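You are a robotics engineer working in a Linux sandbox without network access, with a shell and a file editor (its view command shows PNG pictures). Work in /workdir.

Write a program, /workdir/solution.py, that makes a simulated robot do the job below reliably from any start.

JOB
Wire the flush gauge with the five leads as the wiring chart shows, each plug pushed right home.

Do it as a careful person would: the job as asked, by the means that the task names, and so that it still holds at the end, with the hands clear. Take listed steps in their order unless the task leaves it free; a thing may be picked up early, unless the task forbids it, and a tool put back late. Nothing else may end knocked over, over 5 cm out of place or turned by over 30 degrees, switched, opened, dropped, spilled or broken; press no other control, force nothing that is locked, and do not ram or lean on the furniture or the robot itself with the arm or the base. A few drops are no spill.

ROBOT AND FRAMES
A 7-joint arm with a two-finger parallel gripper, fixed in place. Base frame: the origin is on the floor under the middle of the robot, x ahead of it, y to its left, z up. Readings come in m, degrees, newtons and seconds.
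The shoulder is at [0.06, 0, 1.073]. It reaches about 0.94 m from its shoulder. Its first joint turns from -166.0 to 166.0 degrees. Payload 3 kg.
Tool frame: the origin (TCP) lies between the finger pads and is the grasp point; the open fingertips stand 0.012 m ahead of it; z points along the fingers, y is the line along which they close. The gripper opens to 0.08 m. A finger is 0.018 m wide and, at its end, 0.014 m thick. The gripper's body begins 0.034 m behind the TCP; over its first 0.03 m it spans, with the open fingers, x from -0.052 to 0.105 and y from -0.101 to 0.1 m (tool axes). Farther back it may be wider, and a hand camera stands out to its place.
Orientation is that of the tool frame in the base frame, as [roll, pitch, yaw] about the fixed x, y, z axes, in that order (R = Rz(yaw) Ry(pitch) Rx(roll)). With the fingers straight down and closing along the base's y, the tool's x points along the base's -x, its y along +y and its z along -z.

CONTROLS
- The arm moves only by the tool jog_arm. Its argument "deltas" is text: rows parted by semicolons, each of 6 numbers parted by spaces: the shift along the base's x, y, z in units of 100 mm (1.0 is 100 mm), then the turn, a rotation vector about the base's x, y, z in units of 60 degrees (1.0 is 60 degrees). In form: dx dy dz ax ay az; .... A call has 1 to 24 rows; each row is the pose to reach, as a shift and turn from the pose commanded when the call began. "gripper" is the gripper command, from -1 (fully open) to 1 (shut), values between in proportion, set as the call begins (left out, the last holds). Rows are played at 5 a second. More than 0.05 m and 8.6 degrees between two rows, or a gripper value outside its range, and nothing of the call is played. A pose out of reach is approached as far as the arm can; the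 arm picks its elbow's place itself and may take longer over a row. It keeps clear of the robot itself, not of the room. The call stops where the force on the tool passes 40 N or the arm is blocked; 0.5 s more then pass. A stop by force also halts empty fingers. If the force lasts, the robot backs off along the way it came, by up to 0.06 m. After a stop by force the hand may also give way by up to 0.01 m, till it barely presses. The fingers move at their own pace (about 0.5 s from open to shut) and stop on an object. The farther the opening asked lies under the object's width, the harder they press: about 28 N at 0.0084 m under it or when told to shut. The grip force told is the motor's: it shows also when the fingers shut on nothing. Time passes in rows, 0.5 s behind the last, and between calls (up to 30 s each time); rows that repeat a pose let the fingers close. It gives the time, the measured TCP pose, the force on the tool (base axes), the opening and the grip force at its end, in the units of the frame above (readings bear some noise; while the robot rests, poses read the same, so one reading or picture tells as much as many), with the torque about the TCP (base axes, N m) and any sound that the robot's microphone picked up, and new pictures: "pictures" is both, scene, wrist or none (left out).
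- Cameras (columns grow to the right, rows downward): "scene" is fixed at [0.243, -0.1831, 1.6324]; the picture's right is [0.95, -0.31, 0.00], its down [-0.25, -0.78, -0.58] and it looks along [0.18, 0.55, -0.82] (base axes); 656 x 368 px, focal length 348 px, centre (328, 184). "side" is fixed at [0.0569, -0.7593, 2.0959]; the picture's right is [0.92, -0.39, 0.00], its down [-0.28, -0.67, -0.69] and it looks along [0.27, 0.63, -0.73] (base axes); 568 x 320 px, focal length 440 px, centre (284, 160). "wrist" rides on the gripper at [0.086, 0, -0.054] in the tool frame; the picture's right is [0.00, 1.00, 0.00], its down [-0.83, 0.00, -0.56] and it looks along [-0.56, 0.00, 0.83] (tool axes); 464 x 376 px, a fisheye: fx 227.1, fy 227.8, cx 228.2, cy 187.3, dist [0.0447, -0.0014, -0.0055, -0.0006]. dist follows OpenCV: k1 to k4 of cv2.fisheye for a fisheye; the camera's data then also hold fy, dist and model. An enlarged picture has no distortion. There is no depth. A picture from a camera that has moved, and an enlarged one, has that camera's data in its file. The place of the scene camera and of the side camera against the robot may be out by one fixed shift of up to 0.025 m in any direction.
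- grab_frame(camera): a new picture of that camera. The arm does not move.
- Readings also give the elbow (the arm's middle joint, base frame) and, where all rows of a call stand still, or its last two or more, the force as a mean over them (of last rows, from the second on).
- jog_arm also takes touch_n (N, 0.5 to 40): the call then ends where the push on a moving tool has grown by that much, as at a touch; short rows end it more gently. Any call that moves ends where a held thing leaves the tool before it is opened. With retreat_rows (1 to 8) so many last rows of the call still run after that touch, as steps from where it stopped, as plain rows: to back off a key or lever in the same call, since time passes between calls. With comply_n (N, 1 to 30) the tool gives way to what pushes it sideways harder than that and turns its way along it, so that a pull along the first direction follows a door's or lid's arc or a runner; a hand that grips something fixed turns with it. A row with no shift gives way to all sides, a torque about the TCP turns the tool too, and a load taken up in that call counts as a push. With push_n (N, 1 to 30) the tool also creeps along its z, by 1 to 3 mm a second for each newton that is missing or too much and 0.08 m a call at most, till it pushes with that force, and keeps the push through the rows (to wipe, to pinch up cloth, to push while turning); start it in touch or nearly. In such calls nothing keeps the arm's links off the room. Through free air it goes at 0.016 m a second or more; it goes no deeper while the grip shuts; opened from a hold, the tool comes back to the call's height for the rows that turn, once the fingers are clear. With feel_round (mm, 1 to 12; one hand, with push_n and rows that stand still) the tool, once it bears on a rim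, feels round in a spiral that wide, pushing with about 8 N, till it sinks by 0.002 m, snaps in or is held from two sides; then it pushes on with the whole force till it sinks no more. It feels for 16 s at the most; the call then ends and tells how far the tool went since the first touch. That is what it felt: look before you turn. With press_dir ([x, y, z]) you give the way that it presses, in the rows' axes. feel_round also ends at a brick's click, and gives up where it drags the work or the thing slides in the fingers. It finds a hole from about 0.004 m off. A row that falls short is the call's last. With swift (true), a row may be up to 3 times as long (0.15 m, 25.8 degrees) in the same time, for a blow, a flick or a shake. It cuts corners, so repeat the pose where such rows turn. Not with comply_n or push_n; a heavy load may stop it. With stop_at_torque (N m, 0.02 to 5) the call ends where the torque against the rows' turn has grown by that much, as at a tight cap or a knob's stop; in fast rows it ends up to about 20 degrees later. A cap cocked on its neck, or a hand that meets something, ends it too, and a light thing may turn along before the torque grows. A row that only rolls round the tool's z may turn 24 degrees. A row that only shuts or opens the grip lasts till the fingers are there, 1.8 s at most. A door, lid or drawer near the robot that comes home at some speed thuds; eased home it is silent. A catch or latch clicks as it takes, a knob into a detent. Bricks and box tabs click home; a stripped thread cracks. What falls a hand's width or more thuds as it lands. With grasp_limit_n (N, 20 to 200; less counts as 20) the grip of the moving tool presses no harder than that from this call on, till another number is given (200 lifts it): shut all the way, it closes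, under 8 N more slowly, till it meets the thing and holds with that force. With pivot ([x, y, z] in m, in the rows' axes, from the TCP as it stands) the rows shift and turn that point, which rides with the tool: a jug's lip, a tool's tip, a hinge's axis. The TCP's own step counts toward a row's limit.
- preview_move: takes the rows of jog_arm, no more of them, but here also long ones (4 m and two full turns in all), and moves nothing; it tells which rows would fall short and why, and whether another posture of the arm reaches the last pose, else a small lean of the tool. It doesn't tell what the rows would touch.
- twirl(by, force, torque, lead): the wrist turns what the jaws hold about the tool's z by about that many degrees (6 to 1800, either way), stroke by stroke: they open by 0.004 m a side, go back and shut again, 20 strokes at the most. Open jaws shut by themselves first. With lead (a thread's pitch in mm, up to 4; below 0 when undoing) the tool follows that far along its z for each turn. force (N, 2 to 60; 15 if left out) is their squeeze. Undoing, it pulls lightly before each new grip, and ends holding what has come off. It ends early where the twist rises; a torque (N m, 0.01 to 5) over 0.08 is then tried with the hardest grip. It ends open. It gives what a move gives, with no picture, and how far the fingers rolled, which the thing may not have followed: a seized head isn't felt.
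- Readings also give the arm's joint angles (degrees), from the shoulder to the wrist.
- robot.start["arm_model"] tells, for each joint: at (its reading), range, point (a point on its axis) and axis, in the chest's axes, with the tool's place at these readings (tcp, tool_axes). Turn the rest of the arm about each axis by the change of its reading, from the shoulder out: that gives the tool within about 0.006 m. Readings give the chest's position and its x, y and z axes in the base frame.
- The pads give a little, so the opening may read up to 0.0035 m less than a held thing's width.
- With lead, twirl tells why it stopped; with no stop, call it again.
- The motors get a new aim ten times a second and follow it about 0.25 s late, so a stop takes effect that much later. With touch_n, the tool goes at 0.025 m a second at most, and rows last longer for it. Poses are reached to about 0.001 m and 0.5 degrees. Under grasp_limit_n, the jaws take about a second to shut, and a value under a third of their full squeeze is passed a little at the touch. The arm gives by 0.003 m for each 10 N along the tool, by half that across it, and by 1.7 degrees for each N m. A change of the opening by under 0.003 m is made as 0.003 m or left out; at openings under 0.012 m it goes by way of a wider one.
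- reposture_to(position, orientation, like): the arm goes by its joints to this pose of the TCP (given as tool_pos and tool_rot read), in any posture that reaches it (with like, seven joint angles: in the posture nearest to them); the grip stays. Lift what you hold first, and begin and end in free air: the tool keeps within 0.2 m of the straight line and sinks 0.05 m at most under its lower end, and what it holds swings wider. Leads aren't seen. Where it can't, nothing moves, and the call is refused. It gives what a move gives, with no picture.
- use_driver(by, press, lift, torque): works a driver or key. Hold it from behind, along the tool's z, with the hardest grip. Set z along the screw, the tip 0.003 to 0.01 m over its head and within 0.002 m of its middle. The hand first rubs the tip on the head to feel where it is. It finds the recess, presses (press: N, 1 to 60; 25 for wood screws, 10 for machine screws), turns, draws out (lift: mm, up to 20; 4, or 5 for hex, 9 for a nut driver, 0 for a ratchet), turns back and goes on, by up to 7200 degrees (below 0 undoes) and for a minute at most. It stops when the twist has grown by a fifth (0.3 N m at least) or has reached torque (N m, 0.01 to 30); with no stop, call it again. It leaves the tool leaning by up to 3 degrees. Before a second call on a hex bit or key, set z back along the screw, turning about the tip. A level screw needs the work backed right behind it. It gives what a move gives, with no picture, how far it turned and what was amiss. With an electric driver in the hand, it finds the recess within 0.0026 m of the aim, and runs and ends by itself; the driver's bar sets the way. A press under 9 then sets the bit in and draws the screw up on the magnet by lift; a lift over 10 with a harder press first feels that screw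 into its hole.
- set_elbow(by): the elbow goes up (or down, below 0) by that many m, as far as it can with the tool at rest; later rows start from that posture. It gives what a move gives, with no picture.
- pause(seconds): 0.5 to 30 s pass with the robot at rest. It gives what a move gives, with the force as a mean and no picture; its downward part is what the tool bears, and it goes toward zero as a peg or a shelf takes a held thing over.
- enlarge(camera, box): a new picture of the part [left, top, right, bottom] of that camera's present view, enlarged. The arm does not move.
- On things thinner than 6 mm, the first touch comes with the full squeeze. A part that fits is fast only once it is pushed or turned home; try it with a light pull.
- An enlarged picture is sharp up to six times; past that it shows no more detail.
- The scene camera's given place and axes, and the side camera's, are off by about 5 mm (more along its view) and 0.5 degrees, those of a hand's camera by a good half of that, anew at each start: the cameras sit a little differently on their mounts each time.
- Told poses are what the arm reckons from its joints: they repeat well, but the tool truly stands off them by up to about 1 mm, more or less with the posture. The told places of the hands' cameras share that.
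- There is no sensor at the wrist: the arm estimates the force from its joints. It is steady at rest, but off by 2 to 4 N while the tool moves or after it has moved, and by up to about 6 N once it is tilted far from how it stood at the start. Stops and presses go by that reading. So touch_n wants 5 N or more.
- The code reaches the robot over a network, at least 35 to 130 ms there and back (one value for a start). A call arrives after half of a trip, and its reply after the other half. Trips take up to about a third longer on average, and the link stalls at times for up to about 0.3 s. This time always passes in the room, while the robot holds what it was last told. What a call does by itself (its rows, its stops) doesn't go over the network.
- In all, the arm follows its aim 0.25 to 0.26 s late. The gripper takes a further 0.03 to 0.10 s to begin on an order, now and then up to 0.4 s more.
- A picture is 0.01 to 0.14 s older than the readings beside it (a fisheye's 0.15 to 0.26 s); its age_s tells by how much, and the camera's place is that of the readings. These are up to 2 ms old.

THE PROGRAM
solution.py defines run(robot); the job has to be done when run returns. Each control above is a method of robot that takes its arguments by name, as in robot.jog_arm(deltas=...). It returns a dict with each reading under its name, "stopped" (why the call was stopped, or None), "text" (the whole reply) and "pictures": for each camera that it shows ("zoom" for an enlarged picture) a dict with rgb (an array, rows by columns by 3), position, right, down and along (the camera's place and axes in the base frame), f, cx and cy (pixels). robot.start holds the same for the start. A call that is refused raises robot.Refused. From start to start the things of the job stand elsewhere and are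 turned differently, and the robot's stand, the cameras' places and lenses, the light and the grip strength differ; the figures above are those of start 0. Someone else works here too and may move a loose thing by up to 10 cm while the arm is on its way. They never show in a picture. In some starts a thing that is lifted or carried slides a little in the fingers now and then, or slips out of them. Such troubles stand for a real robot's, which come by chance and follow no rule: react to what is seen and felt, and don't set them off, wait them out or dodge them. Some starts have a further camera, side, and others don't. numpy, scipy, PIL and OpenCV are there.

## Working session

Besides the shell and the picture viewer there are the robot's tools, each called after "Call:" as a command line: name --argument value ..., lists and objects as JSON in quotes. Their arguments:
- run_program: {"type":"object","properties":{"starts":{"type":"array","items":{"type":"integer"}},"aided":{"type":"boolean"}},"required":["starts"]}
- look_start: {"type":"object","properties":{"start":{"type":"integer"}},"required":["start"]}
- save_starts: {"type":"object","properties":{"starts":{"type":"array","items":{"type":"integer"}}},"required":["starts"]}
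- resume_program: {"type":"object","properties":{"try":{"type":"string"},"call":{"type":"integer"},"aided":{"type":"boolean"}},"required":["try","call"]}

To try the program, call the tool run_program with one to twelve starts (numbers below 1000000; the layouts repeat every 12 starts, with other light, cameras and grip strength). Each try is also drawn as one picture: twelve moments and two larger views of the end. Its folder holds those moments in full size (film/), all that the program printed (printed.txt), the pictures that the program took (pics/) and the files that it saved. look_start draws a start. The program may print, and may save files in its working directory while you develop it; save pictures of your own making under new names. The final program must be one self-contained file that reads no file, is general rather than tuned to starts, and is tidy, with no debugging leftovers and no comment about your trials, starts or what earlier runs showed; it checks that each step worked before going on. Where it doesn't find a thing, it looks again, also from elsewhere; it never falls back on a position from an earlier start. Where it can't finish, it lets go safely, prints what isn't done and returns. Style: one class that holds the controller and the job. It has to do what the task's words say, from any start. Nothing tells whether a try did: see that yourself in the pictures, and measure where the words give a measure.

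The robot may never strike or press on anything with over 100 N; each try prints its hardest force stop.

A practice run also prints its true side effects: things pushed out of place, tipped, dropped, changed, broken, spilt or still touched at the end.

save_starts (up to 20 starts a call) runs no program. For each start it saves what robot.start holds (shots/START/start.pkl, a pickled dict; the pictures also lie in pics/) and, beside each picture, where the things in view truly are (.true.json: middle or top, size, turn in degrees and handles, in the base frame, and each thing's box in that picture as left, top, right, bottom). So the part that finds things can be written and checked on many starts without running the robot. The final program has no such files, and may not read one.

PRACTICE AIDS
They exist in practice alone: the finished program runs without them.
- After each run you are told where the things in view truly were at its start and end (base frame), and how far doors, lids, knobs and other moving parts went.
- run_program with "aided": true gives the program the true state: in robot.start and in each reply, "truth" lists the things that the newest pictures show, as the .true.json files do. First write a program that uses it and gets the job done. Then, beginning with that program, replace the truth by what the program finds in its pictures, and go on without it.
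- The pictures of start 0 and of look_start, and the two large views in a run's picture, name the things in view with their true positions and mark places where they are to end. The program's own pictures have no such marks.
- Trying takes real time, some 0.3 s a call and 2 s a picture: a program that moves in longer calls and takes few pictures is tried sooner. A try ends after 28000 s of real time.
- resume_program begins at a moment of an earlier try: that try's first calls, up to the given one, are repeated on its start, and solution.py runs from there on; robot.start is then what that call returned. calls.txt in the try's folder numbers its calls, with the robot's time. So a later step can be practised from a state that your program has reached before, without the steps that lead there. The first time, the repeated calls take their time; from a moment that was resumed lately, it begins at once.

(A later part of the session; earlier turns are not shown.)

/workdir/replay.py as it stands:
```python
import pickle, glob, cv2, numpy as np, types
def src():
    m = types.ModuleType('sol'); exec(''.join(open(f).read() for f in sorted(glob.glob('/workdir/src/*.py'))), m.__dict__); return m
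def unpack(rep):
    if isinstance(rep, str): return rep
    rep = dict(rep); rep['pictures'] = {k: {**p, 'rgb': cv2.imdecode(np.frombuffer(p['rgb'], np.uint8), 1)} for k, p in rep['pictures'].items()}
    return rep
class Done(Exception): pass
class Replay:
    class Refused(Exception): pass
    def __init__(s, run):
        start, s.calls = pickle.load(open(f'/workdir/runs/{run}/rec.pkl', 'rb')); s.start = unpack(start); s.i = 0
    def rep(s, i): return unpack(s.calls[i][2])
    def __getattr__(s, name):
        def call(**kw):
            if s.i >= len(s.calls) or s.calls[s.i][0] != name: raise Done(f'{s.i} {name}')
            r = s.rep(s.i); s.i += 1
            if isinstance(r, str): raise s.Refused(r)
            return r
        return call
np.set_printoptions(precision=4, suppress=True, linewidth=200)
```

```bash
cd /workdir; cat src/30_bench.py src/40_plan.py
```

```text
    # ------------------------------------------------------------------ the leads

    def map_grid(self):
        """The map's cells as points, at the height of a plug's middle."""
        half = (np.array(MAP_SHAPE) - 1) * MAP_STEP / 2
        return plane_grid(self.place(*(MAP_CORNER - half), ROUND[2]), -self.frame[1], -self.frame[0], *half[::-1], MAP_STEP)

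    def hidden(self, view, grid):
        """Which points of a grid show the gauge, a plug that is in or a finger in a view."""
        points = grid[1::3, 1::3]
        in_tool = [(place - view.tool_position) @ view.tool_axes for place in (view.origin, points)]
        met = (rays_meet(self.in_gauge(view.origin), self.in_gauge(points), self.fixed_boxes(), 0.003)
               | rays_meet(*in_tool, finger_boxes(view.opening, view.opening), 0.002))
        return cv2.resize(met.astype(np.uint8), grid.shape[1::-1], interpolation=cv2.INTER_NEAREST) > 0

    def map_leads(self, view, grid):
        """A mask for each lead on a piece of the map, and the mask of what was seen."""
        rgb = rectify(view, grid)
        seen = ~np.isnan(rgb[..., 0]) & ~self.hidden(view, grid)
        depth = self.in_gauge(grid[:, :1])[..., 0]
        on_bench = seen & (depth > 0.007 - BENCH_DEPTH)
        rgb[~on_bench] = np.median(rgb[on_bench][::7], 0) if on_bench.any() else 0.0
        shares = likenesses(rgb, cv2.medianBlur(rgb.astype(np.uint8), 61))
        masks = {colour: (share > 0.38) & on_bench for colour, share in shares.items()}
        shaded = distances(np.any([masks[colour] for colour in CHROMA], 0)) < 0.0065
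        labels, count = ndimage.label(masks['black'], np.ones((3, 3)))
        masks['black'] &= (np.bincount(labels[~shaded & (depth < 0.0)], minlength=count + 1) > 40)[labels]
        return masks, seen

    def find_plugs(self, masks, grid):
        """The loose plugs on a piece of the map, each with a score."""
        anything = morph(np.any(list(masks.values()), 0), cv2.MORPH_CLOSE, 3)
        for colour, mask in masks.items():
            bridged = morph(mask, cv2.MORPH_CLOSE, 3) | morph(mask, cv2.MORPH_CLOSE, 9) & anything
            for blob in blobs(morph(bridged, cv2.MORPH_OPEN, 11), 130)[:4]:
                score, cell, angle = match_plug(bridged, blob, FLAT if colour == 'black' else ROUND)
                if score > 0.55:
                    yield changed(new_plug(colour, grid[cell], self.facing + angle), score=score)

    def inspect(self, left):
        """Looks at the plug in a socket, and forgets it if it is gone."""
        plug = new_plug(self.plugged[left], None, self.facing)
        plug.middle = self.place(-plug.shape[0] - 0.004, left, SOCKET_HEIGHT)
        seen = fit_plug(plug, self.zoom(plug.middle - 0.005 * self.frame[0], 0.04), (8.0, 2.0, 0.0, 0.0))
        if seen.score < 0.3:
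            del self.plugged[left]

    def scan(self, offset):
        """Maps the cords and the loose plugs from above. While in doubt it also inspects the plugs that are in."""
        grid, inspecting = self.map_grid(), self.in_doubt
        lefts = self.in_gauge(grid[0])[:, 1]
        stations = (np.array([0.41, 0.14, -0.13, -0.4]) + offset)[::1 if self.in_gauge(self.position)[1] > 0.0 else -1]
        nearest = np.full(MAP_SHAPE, np.inf)
        self.cords, self.in_doubt, found = {colour: np.zeros(MAP_SHAPE, bool) for colour in self.wiring}, False, []
        for station in stations:
            position = self.place(-0.11, station, 0.29)
            outward = (position - self.shoulder) * (1.0, 1.0, 0.0)
            pose = position - unit(outward) * max(np.linalg.norm(outward) - 0.72, 0.0), self.facing, -12.0, 0.0
            if not (station != stations[0] and self.move(pose, 0.045) or self.fly(pose)):
                self.in_doubt |= inspecting
                continue
            self.settle(0.8)
            for left in list(self.plugged):
                if inspecting and stations[abs(stations - left).argmin()] == station:
                    self.inspect(left)
            view = self.zoom(self.place(-0.165, station, 0.0), 0.23)
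            piece = np.s_[:, slice(*np.nonzero(abs(lefts - station) < 0.3)[0][[0, -1]])]
            masks, seen = self.map_leads(view, grid[piece])
            distance = np.where(seen, abs(lefts[piece[1]] - self.in_gauge(view.origin)[1]), np.inf)
            for colour, mask in masks.items():
                np.copyto(self.cords[colour][piece], mask, where=distance < nearest[piece])
            nearest[piece] = np.minimum(nearest[piece], distance)
            found += [(plug.score - np.linalg.norm((plug.middle - view.origin)[:2]), plug)
                      for plug in self.find_plugs(masks, grid[piece])]
        self.loose = []
        for _, plug in sorted(found, key=lambda entry: -entry[0]):
            gaps = [np.linalg.norm(other.middle - plug.middle) for other in self.loose if other.colour == plug.colour]
            if len(gaps) < len(self.free_sockets(plug.colour)) and min(gaps, default=1.0) > 0.02:
                self.loose.append(plug)

    def trace(self, plug):
        """Points along the first half of a plug's cord, and on which of them the cord shows."""
        ink = cv2.GaussianBlur(self.cords[plug.colour].astype(np.float32), (0, 0), 1.5)
        turns = np.arange(-20.0, 21.0, 5.0)
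        paths = (plug.middle - (plug.shape[0] + RELIEF) * ahead(plug.heading))[None, None]
        headings, scores = np.array([plug.heading + 180.0]), np.zeros(1)
        for _ in range(int(0.55 * CORD_LENGTH / CORD_STEP)):
            headings = (headings[:, None] + turns).ravel()
            paths = paths.repeat(len(turns), 0)
            paths = np.concatenate([paths, (paths[:, -1] + CORD_STEP * ahead(headings))[:, None]], 1)
            ends = cells(self.in_gauge(paths[:, -1]))
            scores = (scores[:, None] - 0.3 * (turns / 20.0) ** 2).ravel() + ink[ends]
            order = np.argsort(-scores)
            kept = order[np.sort(np.unique(np.c_[ends][order], axis=0, return_index=True)[1])][:60]
            paths, headings, scores = paths[kept], headings[kept], scores[kept]
        shown = ink[cells(self.in_gauge(paths[0]))] > 0.35
        return paths[0], shown & np.logical_and.accumulate(np.convolve(shown, np.ones(10))[:len(shown)] + (np.arange(len(shown)) < 9) > 0)

    def sight(self, plug):
        """A plug as it lies now, seen from close by."""
        self.settle()
        view = self.zoom(plug.middle, 0.04)
        guesses = [changed(plug, shape=shape, middle=np.r_[plug.middle[:2], self.origin[2] + shape[2] + 0.0002])
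                   for shape in ((FLAT, ON_EDGE) if plug.colour == 'black' else (ROUND,))]
        level = max((fit_plug(guess, view, (7.0, 7.0, 10.0, 0.0)) for guess in guesses), key=lambda seen: seen.score)
        tilted = fit_plug(level, view, (3.0, 0.0, 0.0, 10.0))
        if abs(tilted.pitch) < 2.5 or tilted.score < level.score + 0.03:
            return level
        ray = tilted.middle - view.origin
        return changed(tilted, middle=tilted.middle + ray / ray[2] * plug.shape[0] * np.radians(abs(tilted.pitch)))

    # ------------------------------------------------------------------ planning

    def free_sockets(self, colour):
        return [left for left in self.wiring[colour] if left not in self.plugged]

    def footprint(self, plug, behind, margin):
        """The cells under a plug's body and some length behind it."""
        length, width, _ = np.array(plug.shape) + margin
        corners = [(along, side, 0.0) for along, side in ((length, width), (length, -width), (-length - behind, -width),
                                                          (-length - behind, width))]
        rows, columns = cells(self.in_gauge(plug.middle + corners @ plug_axes(plug.heading, 0.0).T))
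        return cv2.fillConvexPoly(np.zeros(MAP_SHAPE, np.uint8), np.c_[columns, rows].astype(np.int32), 1) > 0

    def heights(self, plugs=()):
        """The map of how high the hand has to stay to clear the gauge, the plugs that are in and some loose plugs."""
        heights = np.full(MAP_SHAPE, -1.0, np.float32)
        for plug in plugs:
            heights[self.footprint(plug, RELIEF, 0.002)] = 0.021
        for low, high in np.array(self.fixed_boxes()):
            rows, columns = cells(np.array([high + 0.002, low - 0.002]))
            patch = heights[rows[0]:rows[1] + 1, columns[0]:columns[1] + 1]
            patch[:] = np.maximum(patch, high[2] + 0.003)
        return heights

    def surroundings(self, plug):
        """What is around a plug: the heights of other things, how far other cords are, and whether one lies over it."""
        others = np.any([mask for colour, mask in self.cords.items() if colour != plug.colour], 0)
        own = self.cords[plug.colour] & ~self.footprint(plug, 0.035, 0.005)
        return SimpleNamespace(heights=self.heights([other for other in self.loose if other is not plug]),
                               other_leads=distances(morph(others, cv2.MORPH_OPEN, 2)),
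                               cords=distances(morph(others | own, cv2.MORPH_OPEN, 2)),
                               covered=(others & self.footprint(plug, 0.0, -0.003)).sum() > 12)

    def hand(self, pose, opening):
        """Points on the hand at a pose, in the gauge's frame."""
        return self.in_gauge(pose[0]) + hand_points(round(opening, 3)) @ (self.frame @ attitude(*pose[1:])).T

    def fits(self, pose, opening, heights):
        points = self.hand(pose, opening)
        return bool((points[:, 2] > heights[cells(points)]).all())

    def room(self, grasp, cords):
        """How far the fingertips of a grasp stay from cords."""
        points = self.hand(grasp.pose, grasp.opening)
        return cords[cells(points[points[:, 2] < points[:, 2].min() + 0.005])].min()

    def grasp_at(self, point, heading, lean, width, skew, tips):
        """A grasp on something of a width that lies askew to the hand, with the fingertips so high over the bench."""
        height = tips + 0.012 * np.cos(np.radians(lean)) + 0.009 * abs(np.sin(np.radians(lean)))
        aside, angle = max(self.in_gauge(point)[0] + 0.024, 0.0), np.radians(skew)
        position = np.r_[point[:2], self.origin[2] + height] - aside * self.frame[0]
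        opening = (width + 0.005) / np.cos(angle) + 0.018 * np.tan(angle) + max(0.013 - width, 0.004) + 2.0 * aside
        return SimpleNamespace(pose=(position, self.unwound(position, heading)[0], lean, 0.0), width=width,
                               opening=min(opening, 0.08), direct=False, roll=0.0, cord=None)

    def body_grasp(self, plug, around, heading, lean, back):
        """The cost of a grasp on a plug's body, some way back from its middle, and that grasp; None if it cannot be made."""
        where = plug.middle - back * ahead(plug.heading), heading, lean, 2.0 * plug.shape[1], askew(heading, plug.heading)
        grasp = self.grasp_at(*where, 0.002)
        strain = self.strain(grasp.pose)
        if strain > 1.0 or not self.fits(grasp.pose, grasp.opening, around.heights):
            return None
        room = self.room(grasp, around.cords)
        cost = 0.6 * strain ** 2 + 50.0 * max(0.006 - room, 0.0) + 0.3 * around.covered
        if room > 0.0015:
            return cost, grasp
        return cost + 0.5 + abs(lean) / 40.0 + 1.7 * around.covered, self.grasp_at(*where, CORD_WIDTH + 0.001)

    def lined_up(self, plug, pose, left, gap, roll):
        """The pose in which a hand that took a plug at a pose holds it square to a socket, with a gap to the face."""
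        held = (plug.middle - pose[0]) @ attitude(*pose[1:]) * (1.0, 0.0, 1.0)
        angles = self.facing, pose[2] - plug.pitch, roll
        return self.place(-gap - plug.shape[0], left, SOCKET_HEIGHT) - attitude(*angles) @ held, *angles

    def direct_grasps(self, plug, around, left):
        """The grasps with which a plug can go straight to a socket, with their costs."""
        for lean, back in itertools.product((14.0, 7.0, 21.0, 28.0, 0.0), (0.003, 0.007, 0.0, 0.012)):
            found = self.body_grasp(plug, around, plug.heading, lean, back)
            if not found:
                continue
            cost, grasp = found
            homes = [self.lined_up(plug, grasp.pose, left, 0.0, roll)
                     for roll in ((0.0, 6.0, 12.0, -6.0, -12.0) if plug.shape == ROUND else (0.0,))]
            for extra, home in sorted(((self.strain(home) ** 2 + 0.01 * abs(home[3]), home) for home in homes),
                                      key=lambda entry: entry[0]):
                if extra < 0.9 and self.fits(home, grasp.opening, around.heights):
                    extra += 0.004 * abs(lean - 12.0) + 15.0 * abs(back - 0.003)
                    yield cost + extra, changed(grasp, direct=True, roll=home[3])
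                    break

    def fetching_grasps(self, plug, around):
        """The grasps on a plug's body or cord with which it can be brought elsewhere, with their costs."""
        headings = self.facing + np.arange(0.0, 360.0, 15.0)
        for heading, lean, back in itertools.product(headings[askew(headings, plug.heading) < 36.0],
                                                     (0.0, -13.0, 13.0, -26.0, 26.0), np.linspace(-0.012, 0.012, 9)):
            found = self.body_grasp(plug, around, heading, lean, back)
            if found:
                yield found[0] + 1.0 + 0.015 * askew(heading, plug.heading) + 0.004 * abs(lean) + 15.0 * abs(back), found[1]
        points, shown = self.trace(plug)
        heights, least = self.heights(self.loose), np.inf
        for place in np.arange(2.0, len(points) - 3.0, 0.5):
            k, base = int(place), 1.5 + 6.0 * place * CORD_STEP
            if base > least + 0.5 or not shown[k - 2:k + 3].all():
                continue
            point, course = (points[k] + points[int(place + 0.5)]) / 2, bearing(points[k - 2] - points[k + 2])
            for heading, lean in itertools.product(headings[askew(headings, course) < 62.0], (0.0, -18.0, 18.0)):
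                grasp = self.grasp_at(point, heading, lean, CORD_WIDTH, askew(heading, course), 0.0)
                if self.fits(grasp.pose, grasp.opening, heights) and self.strain(grasp.pose) < 1.0:
                    cost = (base + 0.6 * self.strain(grasp.pose) ** 2 + (askew(heading, course) / 55.0) ** 2 + 0.01 * abs(lean)
                            + 300.0 * max(0.005 - self.room(grasp, around.other_leads), 0.0))
                    least = min(least, cost)
                    yield cost, changed(grasp, cord=np.r_[points[k::-2], [plug.middle]])

    def pairing(self, colour):
        """A socket and the direct grasps for each loose plug of a lead, if possible so that the cord does not cross itself."""
        plugs = sorted((plug for plug in self.loose if plug.colour == colour), key=lambda plug: self.in_gauge(plug.middle)[1])
        arounds, sockets, options = [self.surroundings(plug) for plug in plugs], sorted(self.free_sockets(colour)), []
        for crossed, order in enumerate(itertools.permutations(sockets)):
            pairs = [(*pair, list(self.direct_grasps(*pair))) for pair in zip(plugs, arounds, order)]
            options.append((0.6 * crossed + sum(min([2.0] + [cost for cost, _ in pair[3]]) for pair in pairs), pairs))
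        return min(options, key=lambda option: option[0])[1]

    def upset(self, plug, left):
        """A cost for what plugging in does to the loose plugs: a first end drags its mate, a second makes a loop over some."""
        places = [(other.colour, *self.in_gauge(other.middle)[:2]) for other in self.loose if other is not plug]
        if len(self.free_sockets(plug.colour)) == 2:
            return sum(6.0 * max(np.hypot(depth + 0.15, side - left) - 0.3, 0.0)
                       for colour, depth, side in places if colour == plug.colour)
        low, high = sorted(self.wiring[plug.colour])
        return 1.2 + 0.3 * sum(depth < -0.1 and low - 0.04 < side < high + 0.04 for _, depth, side in places)

    def choices(self):
        """The plugs and grasps that can come next, best first. Plugs are fetched while few cords hang in the way."""
        choices = []
        for colour in self.wiring:
            for plug, around, left, direct in self.pairing(colour):
                failures = [pose for middle, pose in self.tried[colour] if np.linalg.norm(middle - plug.middle) < 0.02]
                grasps = [(2.8 + self.upset(plug, left) + cost, grasp) for cost, grasp in direct]
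                if not direct or len(failures) > 1:
                    grasps += self.fetching_grasps(plug, around)
                for cost, grasp in grasps:
                    cost += 0.3 * len(self.tried[colour]) + 0.6 * sum(
                        np.linalg.norm(pose[0] - grasp.pose[0]) < 0.02 and abs(pose[1] - grasp.pose[1]) < 45.0 for pose in failures)
                    choices.append((cost, plug, changed(grasp, socket=left)))
        return [choice[1:] for choice in sorted(choices, key=lambda choice: choice[0])]

    def resting_pose(self, plug, around, grasp):
        """The pose at which to let go, so that the plug that is held, or drawn by a cord, comes to lie clear."""
        cord, shifts = grasp.cord, plane_grid(np.zeros(3), *self.frame[:2], 0.25, 0.25, 0.01).reshape(-1, 3)
        if cord is None:
            middles, headings, rest = plug.middle + shifts, np.full(len(shifts), plug.heading), CORD_LENGTH
        else:
            links = dragged(cord, shifts)
            middles, headings, rest = links[-1], bearing(links[-1] - links[-2]), CORD_LENGTH - 2.0 * CORD_STEP * len(cord)
        depths, lefts, _ = self.in_gauge(middles).T
        clear = np.min([around.other_leads[cells(self.in_gauge(middles + along * ahead(headings)))]
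                        for along in (-0.025, 0.0, 0.02)], 0)
        costs = (2.0 * np.linalg.norm(shifts, axis=1) + (50.0 if cord is None else 20.0) * (0.035 - clear).clip(0.0)
                 + 25.0 * (depths + 0.09 + 0.06 * abs(ahead(headings) @ self.frame[1])).clip(0.0)
                 + 40.0 * (0.07 - BENCH_DEPTH - np.minimum(depths, self.in_gauge(self.position + shifts)[:, 0])).clip(0.0)
                 + 40.0 * (abs(lefts) - 0.5).clip(0.0) + 30.0 * (0.04 - np.linalg.norm(middles - plug.middle, axis=1)).clip(0.0)
                 + 12.0 * (abs(np.linalg.norm((middles - self.shoulder)[:, :2], axis=1) - 0.56) - 0.19).clip(0.0)
                 + 2.0 * (cord is None) * (-shifts @ ahead(plug.heading)).clip(0.0))
        for left in set(self.wiring[plug.colour]) & set(self.plugged):
            anchor = self.place(-0.05, left, SOCKET_HEIGHT) - self.position
            costs += 200.0 * (np.linalg.norm(shifts - anchor, axis=1) - max(0.8 * rest, np.linalg.norm(anchor) - 0.01)).clip(0.0)
        level = self.grasp_at(self.position, self.heading, self.lean, self.width, 0.0, 0.002).pose[0]
        poses = [(k, (level + shifts[k], self.heading, self.lean, 0.0)) for k in np.argsort(costs)[:400]]
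        poses = [(k, pose) for k, pose in poses if self.strain(pose) < 0.9 and abs(self.unwound(*pose[:2])[0] - pose[1]) < 1.0
                 and self.fits(pose, self.width + 0.01, around.heights)]
        if not poses:
            raise RuntimeError('there is no place for the %s plug' % plug.colour)
        good = (pose for k, pose in poses[:100]
                if any(self.direct_grasps(changed(plug, middle=middles[k], heading=headings[k], pitch=0.0), around, grasp.socket)))
        return next(good, poses[0][1])
```

```bash
cd /workdir; cat src/50_job.py src/60_run.py; cat mk.sh; cat exp.py; cat dev_rec.py
```

```text
    # ------------------------------------------------------------------ handling

    def carry(self, goal, lowest):
        """Takes what is held up, across and down to a pose, no higher than it takes to clear the gauge."""
        heights = self.heights()
        for height in np.arange(lowest, CLEAR_HEIGHT, 0.02):
            start, end = (raised(pose, max(height - self.in_gauge(pose[0])[2], 0.0)) for pose in (self.pose(), goal))
            across = [self.kept_off(pose) for pose in between(start, end, 0.025)]
            if all(self.fits(raised(pose, -0.012), self.width + 0.01, heights) for pose in across):
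                break
        if not self.follow(between(self.pose(), start, 0.015) + [start] + across + [end] + between(end, goal, 0.015)):
            raise RuntimeError('what was held did not get to its place')

    def lower(self, pose):
        """Comes straight down to a pose. Where it meets something it stops and lets off the pressure."""
        free = all(self.move(raised(pose, rise), step, touch_n=7.0) for rise, step in ((0.008, 0.005), (0.0, 0.002)))
        low = self.position[2]
        if not free or low > pose[0][2] + 0.0006:
            for _ in range(8):
                self.nudge(0.0006 * UP, 1)
                if self.position[2] > low + 0.0003:
                    break

    def let_go(self):
        """Opens the fingers a little and raises the hand."""
        self.grip(min(self.width + 0.009, 0.08))
        self.move_by(0.05 * UP, 0.012)

    def approach(self, grasp):
        """Brings the open hand over a grasp; tells whether the arm can make it."""
        if not self.fly(raised(grasp.pose, CLEAR_HEIGHT - self.in_gauge(grasp.pose[0])[2])):
            return False
        way = self.robot.preview_move(deltas=self.rows(between(self.pose(), grasp.pose, 0.03)))
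        return 'would fall short' not in way['text'] and self.move(raised(grasp.pose, 0.05), gripper=1.0 - grasp.opening / 0.04)

    def aim(self, plug, grasp):
        """Looks at a plug from over its grasp; returns both as they are now."""
        seen = self.sight(plug)
        if seen.score < 0.5:
            if sum(np.linalg.norm(middle - plug.middle) < 0.008 for middle, _ in self.tried[plug.colour]) < 2:
                raise RuntimeError('the %s plug is no longer where it was' % plug.colour)
            seen = plug
        position, heading, lean, roll = grasp.pose
        shift, turn = (seen.middle - plug.middle) * (1.0, 1.0, 0.0), seen.heading - plug.heading
        if not grasp.direct:
            shift, turn = shift - (shift @ ahead(heading)) * ahead(heading), 0.0
        return seen, changed(grasp, pose=(position + shift, heading + turn, lean, roll))

    def take(self, grasp):
        """Comes down to a grasp and shuts the fingers; for a cord it feels for the bench first."""
        self.move(raised(grasp.pose, 0.05))
        self.lower(grasp.pose if grasp.cord is None else raised(grasp.pose, -0.0015))
        if self.position[2] - grasp.pose[0][2] > 0.005:
            raise RuntimeError('something is in the way of the fingers')
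        self.grip(0.0)

    def holds(self, width):
        """Tells whether the fingers press on something of a width."""
        return self.reply['gripper_force'] > 10.0 and -0.0025 < self.width - width < 0.001

    def topple(self, grasp):
        """Tips a flat plug that stands on its edge over with one finger, to each side in turn."""
        position, heading, lean, _ = grasp.pose
        start = self.grasp_at(position, heading, lean, 0.0, 0.0, 2.0 * FLAT[2]).pose
        heights = self.heights()
        for _ in range(2):
            self.topple_side = -self.topple_side
            end = position * (1.0, 1.0, 0.0) + start[0] * UP + self.topple_side * (grasp.opening / 2 + 0.006) * ahead(heading + 90.0), *start[1:]
            if self.fits(end, grasp.opening, heights):
                self.grip(grasp.opening)
                self.lower(start)
                self.move(end, 0.003, touch_n=8.0)
                break
        self.move_by(0.05 * UP, 0.012)

    def lay(self, plug, around, grasp):
        """Lays the plug that is held, or drawn by a cord, in a clear place."""
        pose = self.resting_pose(plug, around, grasp)
        self.carry(raised(pose, 0.02), 0.06 if grasp.cord is None else 0.035)
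        self.lower(pose)
        self.let_go()

    def push_home(self, entered):
        """Pushes the held plug into the socket before it; tells whether it snapped in.

        At the pose given, half of the pin is in. A pin that is stopped short of it has met the rim and feels for the hole.
        """
        self.move(entered, 0.0015, touch_n=8.0)
        if self.reply['stopped'] and (entered[0] - self.position) @ self.frame[0] > 0.002:
            self.nudge(0.0 * UP, 5, push_n=20.0, feel_round=5.0, press_dir=self.frame[0].tolist())
        for force in (20.0, 26.0):
            if not self.heard('snap'):
                self.move_by(0.012 * self.frame[0], 0.001, touch_n=force)
        return self.heard('snap')

    def plug_in(self, plug, grasp):
        """Carries the plug just taken to its socket and pushes it home."""
        taken = self.pose()
        before, entered = (self.lined_up(plug, taken, grasp.socket, gap, grasp.roll) for gap in (PIN + 0.018, PIN / 2))
        self.carry(raised(before, 0.015), 0.105)
        self.move(before, 0.01)
        if not self.holds(grasp.width):
            raise RuntimeError('the %s plug slipped' % plug.colour)
        if not self.push_home(entered):
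            self.move(before, 0.005)
            raise RuntimeError('the %s plug did not go home' % plug.colour)
        self.plugged[grasp.socket], self.tried[plug.colour] = plug.colour, []
        self.let_go()

    def put_away(self, plug, around, grasp):
        """Ends a step that failed: what is still carried is laid on the bench, and the hand comes clear."""
        if self.width > 0.002 and self.reply['gripper_force'] > 10.0 and self.in_gauge(self.position)[2] > 0.03:
            try:
                return self.lay(changed(plug, middle=np.r_[self.position[:2], plug.middle[2]], heading=self.heading), around, changed(grasp, cord=None))
            except RuntimeError:
                self.lower(self.grasp_at(self.position, self.heading, self.lean, 0.0, 0.0, 0.002).pose)
        return self.let_go()

    def handle(self, plug, grasp):
        """Does the step that a grasp is for, from over that grasp."""
        around = self.surroundings(plug)
        try:
            if grasp.cord is None:
                plug, grasp = self.aim(plug, grasp)
            if plug.shape == ON_EDGE and grasp.direct:
                return self.topple(grasp)
            self.take(grasp)
            on_edge = plug.colour == 'black' and grasp.cord is None and self.holds(2.0 * ON_EDGE[1])
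            if not on_edge and not self.holds(grasp.width):
                raise RuntimeError('the fingers did not close on the %s lead' % plug.colour)
            if not grasp.direct:
                return self.lay(plug, around, grasp)
            return self.topple(grasp) if on_edge else self.plug_in(plug, grasp)
        except RuntimeError as trouble:
            print('Trying again:', trouble)
            return self.put_away(plug, around, grasp)

    # ------------------------------------------------------------------ the job

    def work(self):
        self.find_gauge()
        self.wiring = self.read_chart(self.read_labels(self.survey_gauge()))
        misses = 0
        for _ in range(60):
            self.in_doubt |= len(self.plugged) == len(SOCKETS)
            self.scan((0.0, 0.14, -0.14)[misses % 3])
            if len(self.plugged) == len(SOCKETS) and not self.in_doubt:
                return
            for plug, grasp in self.choices()[:12]:
                self.tried[plug.colour].append((plug.middle, grasp.pose))
                if self.approach(grasp):
                    self.handle(plug, grasp)
                    misses = 0
                    break
            else:
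                misses += 1
                if misses > 4:
                    raise RuntimeError('no plug that is left can be found and taken')
        raise RuntimeError('too many steps failed')

    def run(self):
        try:
            self.work()
        except (RuntimeError, self.robot.Refused) as trouble:
            print('Stopped:', trouble)
            self.let_go()
        for colour in COLOURS:
            count = list(self.plugged.values()).count(colour)
            if count < 2:
                print('Not done: the %s lead has %d of its 2 plugs in.' % (colour, count))


def run(robot):
    GaugeWirer(robot).run()
cd /workdir; cat src/*.py dev_rec.py exp.py $1 > solution.py; python -m pyflakes solution.py 2>/dev/null | head; python -c "import ast;ast.parse(open('solution.py').read())"

_LOG = open('log.txt', 'w', buffering=1)
_RESUME = None
_CAP = 1500
def _log(*a): print(*a, file=_LOG)
def _mm(p, n=0): return '(' + ','.join('%.*f' % (n, v) for v in _W.in_gauge(np.array(p))*1000) + ')'
def _f(x):
    if isinstance(x, SimpleNamespace):
        d = vars(x)
        if 'middle' in d: return '<%s%s%s h%.1f p%.1f s%.2f>' % (x.colour, '|' if x.shape == ON_EDGE else '', _mm(x.middle, 1), wrap(x.heading), x.pitch, d.get('score', 0))
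        if 'direct' in d: return '<G%s h%.0f l%.0f o%.0f %s>' % (_mm(x.pose[0]), x.pose[1], x.pose[2], x.opening*1000, 'cord%d' % len(x.cord) if x.cord is not None else 'fetch' if not x.direct else '->%s r%.0f' % (x.socket, x.roll))
        return ''
    if isinstance(x, tuple) and len(x) == 4 and isinstance(x[0], np.ndarray): return '<P%s h%.0f l%.0f r%.0f>' % (_mm(x[0], 1), *x[1:])
    if isinstance(x, (list, tuple)): return ' '.join(_f(v) for v in x)
    if isinstance(x, np.ndarray): return ''
    if isinstance(x, float): return '%.4g' % x
    return str(x)
def _truths(w, since):
    out = {}
    for name, kw, rep in w.robot.calls[since:]:
        if isinstance(rep, dict):
            for t in rep.get('truth') or []:
                if 'plug' in t['name']: out[(t['name'], tuple(np.round(t['centre'], 2)))] = t
    return list(out.values())
def _tf(t): return '%s%s h%.0f t%s' % (t['name'][:3], _mm(t['centre']), wrap(t['yaw'] + 90), t['tilt'])
def _wrap(name):
    f = getattr(GaugeWirer, name)
    def g(self, *a, **k):
        global _W; _W = self
        n0, t0 = len(self.robot.calls), _time.process_time()
        if name == 'scan' and self.reply['clock'] > _CAP: raise RuntimeError('CAP')
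        if name == 'approach': _log('#%d t%.0f CHOICE %s' % (n0, self.reply['clock'], _f(a)))
        before = dict(self.plugged)
        try: r = f(self, *a, **k)
        except RuntimeError as e:
            if not getattr(e, 'told', 0): _log('#%d-%d %s TROUBLE %s | at %s w%s' % (n0, len(self.robot.calls), name, e, _mm(self.position, 1) if self.origin is not None else '', self.width))
            e.told = 1; raise
        r_ = _f(r) if name not in ('survey_gauge', 'choices', 'read_chart') else ''
        if name == 'scan':
            T = _truths(self, n0)
            r_ = ' '.join('%s(%.0f,%.0f,%.0f)' % (p.colour[:3], *(self.in_gauge(p.middle)[:2]*1000), wrap(p.heading)) for p in sorted(self.loose, key=lambda p: p.colour)) + ' plugged %d' % len(self.plugged)
            for t in T:
                d = self.in_gauge(np.array(t['centre']))
                if d[2] > 0.04 and -0.03 < d[0] and min(abs(d[1] - l) for l in SOCKETS) < 0.004:
                    if d[0] < -0.0205 or not any(abs(d[1] - l) < 0.004 for l in self.plugged): r_ += ' ODD ' + _tf(t)
                elif not any(p.colour in t['name'] and np.linalg.norm((p.middle - t['centre'])[:2]) < 0.008 for p in self.loose): r_ += ' MISSED ' + _tf(t)
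            if T:
                for p in self.loose:
                    if not any(p.colour in t['name'] and np.linalg.norm((p.middle - t['centre'])[:2]) < 0.008 for t in T): r_ += ' FALSE ' + _f(p)
        if name == 'survey_gauge': _log('STATE', *self.place(0, 0, SOCKET_HEIGHT), self.facing, *self.camera_error)
        if name == 'read_chart': r_ = str(r)
        if name == 'choices':
            none = [p for p in self.loose if not any(p is q for q, _ in r)]
            r_ = 'NO GRASP ' + _f(none) if none else ''
        if name == 'inspect': r_ = '%s %s %s' % (a[0], before[a[0]], 'ok' if a[0] in self.plugged else 'GONE')
        if name == 'sight':
            T = _truths(self, n0)
            r_ += ' from ' + _f(a[0]) + (' TRUE ' + _tf(min(T, key=lambda t: np.linalg.norm(t['centre'] - r.middle))) if T else '')
        if name in ('take', 'push_home', 'topple', 'lay'): r_ += ' at %s F%s w%s' % (_mm(self.position, 1), self.reply['wrist_force'], self.width)
        if name == 'approach' and r: return r
        if name in ('plug_in', 'aim', 'carry'): return r
        _log('#%d-%d t%.0f cpu%.1f %s %s' % (n0, len(self.robot.calls), self.reply['clock'], _time.process_time() - t0, name, r_))
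        return r
    setattr(GaugeWirer, name, g)
for _n in ('survey_gauge', 'read_chart', 'scan', 'inspect', 'choices', 'approach', 'sight', 'aim', 'take', 'topple', 'lay', 'carry', 'resting_pose', 'push_home', 'plug_in', 'put_away', 'work'):
    if hasattr(GaugeWirer, _n): _wrap(_n)
_fit = fit_plug
def fit_plug(plug, view, spans):
    r = _fit(plug, view, spans)
    if plug.middle[2] > 0.775: _log('   fit', _f(r))
    return r
_note = GaugeWirer.note
def _note2(self, reply):
    r = _note(self, reply)
    if self.origin is not None and (reply.get('stopped') or 'out of reach' in reply['text'] or reply.get('heard')):
        _log('   ! #%d %s h%.0f l%.0f F%s w%s %s %s %s' % (len(self.robot.calls) - 1, _mm(self.position, 1), self.heading, self.lean, reply['wrist_force'], self.width, reply.get('stopped') or '', reply.get('heard') or '', 'OUT OF REACH' if 'out of reach' in reply['text'] else ''))
    return r
GaugeWirer.note = _note2

def run(robot):
    robot = _Rec(robot)
    if _RESUME:
        robot.start = {**robot.start, **_RESUME['start']}
        def _survey(self):
            v = _RESUME['state']; self.set_frame(np.array(v[:3]) - [0, 0, 0.045], v[3]); self.camera_error = np.array(v[4:]); self.plugged = dict(_RESUME['plugged']); _log('STATE', *v)
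        GaugeWirer.find_gauge = GaugeWirer.read_labels = lambda *a: None; GaugeWirer.survey_gauge = _survey
        GaugeWirer.read_chart = lambda *a: {'red': (0.32, 0.05), 'yellow': (0.21, 0.1), 'green': (-0.21, -0.05), 'blue': (-0.3, 0.0), 'black': (-0.1, -0.4)}
    try:
        GaugeWirer(robot).run()
    finally:
        robot.save()

import pickle as _pickle, time as _time
class _Rec:
    """dev only: records every reply"""
    def __init__(s, robot):
        s._r = robot; s.start = robot.start; s.Refused = robot.Refused; s.calls = []
    def __getattr__(s, name):
        f = getattr(s._r, name)
        def call(**kw):
            try: rep = f(**kw)
            except s._r.Refused as e:
                s.calls.append((name, kw, str(e))); _log('   ! REFUSED', name, e); raise
            s.calls.append((name, kw, _pack(rep))); return rep
        return call
    def save(s):
        _pickle.dump((_pack(s.start), s.calls), open('rec.pkl', 'wb'))
def _pack(rep):
    rep = dict(rep)
    rep['pictures'] = {k: {**p, 'rgb': cv2.imencode('.png', p['rgb'])[1].tobytes()} for k, p in (rep.get('pictures') or {}).items()}
    return rep
def _brief(rep):
    extra = [l for l in rep['text'].split('\n') if l.split(':')[0] not in ('clock','tool_pos','tool_rot','wrist_force','torque','gripper_width','gripper_force','joint angles','elbow','chest position','chest axes') and not l.startswith('joints allow')]
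    return 't %s %s %s F %s w %s %s q %s %s' % (rep['clock'], rep['tool_pos'], rep['tool_rot'], rep['wrist_force'], rep['gripper_width'], rep['gripper_force'], [int(q) for q in rep['joint angles']], extra)
np.set_printoptions(precision=4, suppress=True, linewidth=200)
```

```bash
cd /workdir; ls runs; cat lg.py; cat dv.py; cat t_s.py; cat t_ins.py; cat mkres.py
```

```text
002_start0
003_start0
004_start0
005_start0
006_start0
007_start0
007_start1
007_start10
007_start11
007_start2
007_start3
007_start4
007_start5
007_start6
007_start7
007_start8
007_start9
008_start0
008_start11
008_start3
008_start5
008_start7
008_start8
009_start0
010_start0
011_start0
012_start0
013_start0
014_start0
015_start12
015_start14
015_start16
015_start17
015_start18
015_start20
015_start22
015_start23
016_start13
016_start15
016_start17
016_start21
017_start0
018_start4
019_start0
019_start1
019_start4
019_start9
020_start4
021_start0
022_start0
023_start0
023_start10
023_start2
023_start7
import sys,re
run=sys.argv[1]; lo=int(sys.argv[2]) if len(sys.argv)>2 else 0; hi=int(sys.argv[3]) if len(sys.argv)>3 else 10**9
full=len(sys.argv)>4; n=0
for l in open(f'/workdir/runs/{run}/log.txt'):
    mm=re.search(r'#(\d+)',l); n=int(mm.group(1)) if mm else n
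    if not lo<=n<=hi: continue
    l=re.sub(r' cpu[\d.]+','',l.strip()); l=re.sub(r' +',' ',l).replace(' p0.0','').replace(' None','')
    l=re.sub(r'stopped in row \d+: the force on the tool changed by as much as was asked.*got','TOUCH',l)
    l=re.sub(r'; the commanded pose[^;]*?(got|one)','',l)
    if l.startswith('STATE') or re.search(r'(survey_gauge|read_chart|choices)( \{.*)?$',l): continue
    if not full:
        if l.startswith('!') and ('snap' in l or 'TOUCH' in l) and 'pop' not in l: continue
        if re.search(r' (sight|resting_pose|take|lay) ',l) and 'TROUBLE' not in l or 'push_home True' in l or l.startswith('fit') or l.endswith(' ok'): continue
        if ' scan ' in l:
            if not re.search('MISSED|FALSE|ODD',l): continue
            l=re.sub(r' scan .*plugged',' scan plugged',l)
        l=re.sub(r' s\d\.\d\d>','>',l); l=re.sub(r'(\d)\.\d(?=[,)> ])(?![^<]*r-?\d+>)',r'\1',l)
    print(l[:330])
from replay import *; from grid import grid
import re
COL={'red':(0,0,255),'yellow':(0,220,255),'green':(0,170,0),'blue':(255,80,0),'black':(40,40,40)}
def xy(m,w,p): return tuple(int(x) for x in m.cells(w.in_gauge(p))[::-1])
def draw_map(m,w,grasp=None,photo=False,traces=True,rest=None):
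    g=w.map_grid(); im=np.full(g.shape,225,np.uint8); im[w.heights()>0]=170
    if photo:
        lefts=w.in_gauge(g[0])[:,1]; st=np.array([w.in_gauge(v.origin)[1] for v in w.views]); k=abs(lefts[:,None]-st).argmin(1)
        for j,v in enumerate(w.views):
            if (k==j).any(): im[:,k==j]=np.nan_to_num(m.rectify(v,g[:,k==j]))[...,::-1].clip(0,255)
    else:
        for c,mask in w.cords.items(): im[mask]=COL[c]
    for p in w.loose:
        a,b=[xy(m,w,p.middle+s*m.ahead(p.heading)) for s in (0,0.04)]
        cv2.arrowedLine(im,a,b,(255,0,255),1); cv2.circle(im,a,3,(255,255,255),1)
        if traces:
            pts,on=w.trace(p)
            for q in pts[on][::2]: cv2.circle(im,xy(m,w,q),1,(255,255,255),-1)
    for pose,col in ((grasp and grasp.pose,(255,255,0)),(rest,(0,128,255))):
        if pose is not None:
            pts=w.hand(pose,grasp.opening); im[m.cells(pts[pts[:,2]<0.075])]=col
    return im[60:480,100:1300].copy()
def truth_plugs(rep):
    return [(t['name'].split()[0],np.array(t['centre']),(t['yaw']+270)%360-180,t['tilt']) for t in rep.get('truth',[]) if 'plug' in t['name']]
def state(m,run):
    R=Replay(run); w=m.GaugeWirer(R); import os
    l=[l for f in ('log.txt','printed.txt') if os.path.exists(f'/workdir/runs/{run}/{f}') for l in open(f'/workdir/runs/{run}/{f}') if l.startswith('STATE')][0]
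    v=[float(x) for x in re.findall(r'-?\d+\.?\d*(?:e-?\d+)?',l)]
    w.set_frame(np.array(v[:3])-[0,0,0.045],v[3]); w.camera_error=np.array(v[4:10])
    w.wiring={'red': (0.32, 0.05), 'yellow': (0.21, 0.1), 'green': (-0.21, -0.05), 'blue': (-0.3, 0.0), 'black': (-0.1, -0.4)}
    return R,w
def scan_calls(R,start):
    """the four map zooms from call start on"""
    out=[]
    for i in range(start,len(R.calls)):
        n,kw,_=R.calls[i]
        if n=='enlarge' and kw['box'][2]-kw['box'][0]>200: out.append(i)
        if len(out)==4: return out
def offline_scan(m,R,w,idx,offset=0.0):
    it=iter(idx); w.views=[]
    def pose_at(i):
        while 'tool_pos' not in R.calls[i][2]: i-=1
        w.note(R.calls[i][2])
    pose_at(idx[0])
    def zoom(*a):
        i=next(it); pose_at(i); v=w.as_view(R.rep(i)['pictures']['zoom']); w.views.append(v); return v
    w.move=w.fly=lambda *a,**k: True; w.settle=lambda *a: None; w.zoom=zoom; w.in_doubt=False
    w.scan(offset)
def fg(w,g): return '<%s h%.0f l%.0f o%.0f %s>'%((w.in_gauge(g.pose[0])*1000).round(),g.pose[1],g.pose[2],g.opening*1000,'cord %d'%len(g.cord) if g.cord is not None else 'fetch' if not g.direct else '->%s r%.0f'%(g.socket,g.roll))
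def plugged_at(run,call):
    out={}; sock=col=None
    for l in open(f'/workdir/runs/{run}/log.txt'):
        mm=re.match(r'\s*!? ?#(\d+)',l)
        if mm and int(mm.group(1))>=call: break
        g=re.search(r'CHOICE.*->(\S+) r',l)
        if g: sock=float(g.group(1))
        g=re.search(r'sight <([a-z]+)',l)
        if g: col=g.group(1)
        if 'push_home True' in l: out[sock]=col
        g=re.search(r'inspect (\S+) \w+ GONE',l)
        if g: out.pop(float(g.group(1)),None)
    return out
def at_scan(m,run,call,offset=0.0):
    R,w=state(m,run); w.plugged=plugged_at(run,call); offline_scan(m,R,w,scan_calls(R,call),offset); return R,w
def gap(m,w,pose,opening):
    pts=w.hand(pose,opening); best=(9999,)
    for lo,hi in np.array(w.fixed_boxes()):
        d=np.linalg.norm(np.maximum(np.maximum(lo-pts,pts-hi),0),axis=1); k=d.argmin()
        if d[k]*1000<best[0]: best=(round(float(d[k])*1000,1),(m.hand_points(round(opening,3))[k]*1000).round(),(pts[k]*1000).round())
    return best
from dv import *
import time,sys
m=src(); ims=[]
for a in sys.argv[1:]:
    run,call=a.split(':'); R,w=at_scan(m,run,int(call)); t=time.process_time()
    ch=w.choices(); print(a,len(w.loose),'cpu %.1f'%(time.process_time()-t))
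    seen=[]
    for p,g in ch:
        if not any(p is q for q in seen):
            seen.append(p); s=''; rest=None
            if not g.direct:
                w.position,w.heading,w.lean,w.roll=g.pose; w.width=g.width
                try: rest=w.resting_pose(p,w.surroundings(p),g); s='rest %s h%.0f'%((w.in_gauge(rest[0])*1000).round(),rest[1])
                except RuntimeError: s='NO REST'
            if len(seen)==1: ims.append(draw_map(m,w,g,rest=rest,photo=True))
            print('  ',len(seen),p.colour,(w.in_gauge(p.middle)[:2]*1000).round(),fg(w,g),s)
    for p in w.loose:
        if not any(p is q for q in seen): print('   NO GRASP',p.colour,(w.in_gauge(p.middle)[:2]*1000).round())
grid(ims[:3],1,'v/a.png',1.0)
from dv import *; import sys
m=src()
for run in sys.argv[1:]:
    R,w=state(m,run)
    for l in open(f'runs/{run}/log.txt'):
        g=re.match(r'#(\d+)-(\d+) .*push_home (\w+)',l)
        if not g: continue
        i,j=int(g.group(1)),int(g.group(2)); w.note(R.calls[i-1][2]); a=w.in_gauge(w.position); l0=w.lean
        s='%s #%d %4.0f l%.0f %s:'%(run[-7:],i,a[1]*1000,l0,g.group(3)[0])
        for n,k,r in R.calls[i:j]:
            w.note(r); d=(w.in_gauge(w.position)-a)*1000
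            s+=' %s(%.1f,%.1f,%.1f)F%.0f%s%s'%('feel' if 'feel_round' in k else 't%.0f'%k.get('touch_n',0),d[0]-18,d[1],d[2],r['wrist_force'][0],'!' if r['stopped'] else '','*' if r.get('heard') else '')
        print(s)
"""python mkres.py RUN CALL SECONDS [extra.py]: builds solution.py for resume_program"""
from dv import *; import sys,os
run,call,secs=sys.argv[1],int(sys.argv[2]),float(sys.argv[3]); R=Replay(run)
v=[float(x) for x in [l for l in open(f'runs/{run}/log.txt') if l.startswith('STATE')][0].split()[1:]]
i=call-1
while 'clock' not in R.calls[i][2]: i-=1
res=dict(state=v,plugged=plugged_at(run,call),start={'arm_model':{'point':[list(map(float,p)) for p in R.start['arm_model']['point']]},'chest position':list(map(float,R.start['chest position']))})
os.system('sh mk.sh '+' '.join(sys.argv[4:]))
open('solution.py','a').write('\n_RESUME = %r\n_CAP = %f\n'%(res,R.calls[i][2]['clock']+secs)); print(res['plugged'])
print([l for l in open(f'runs/{run}/calls.txt')][call-2:call+1])
```

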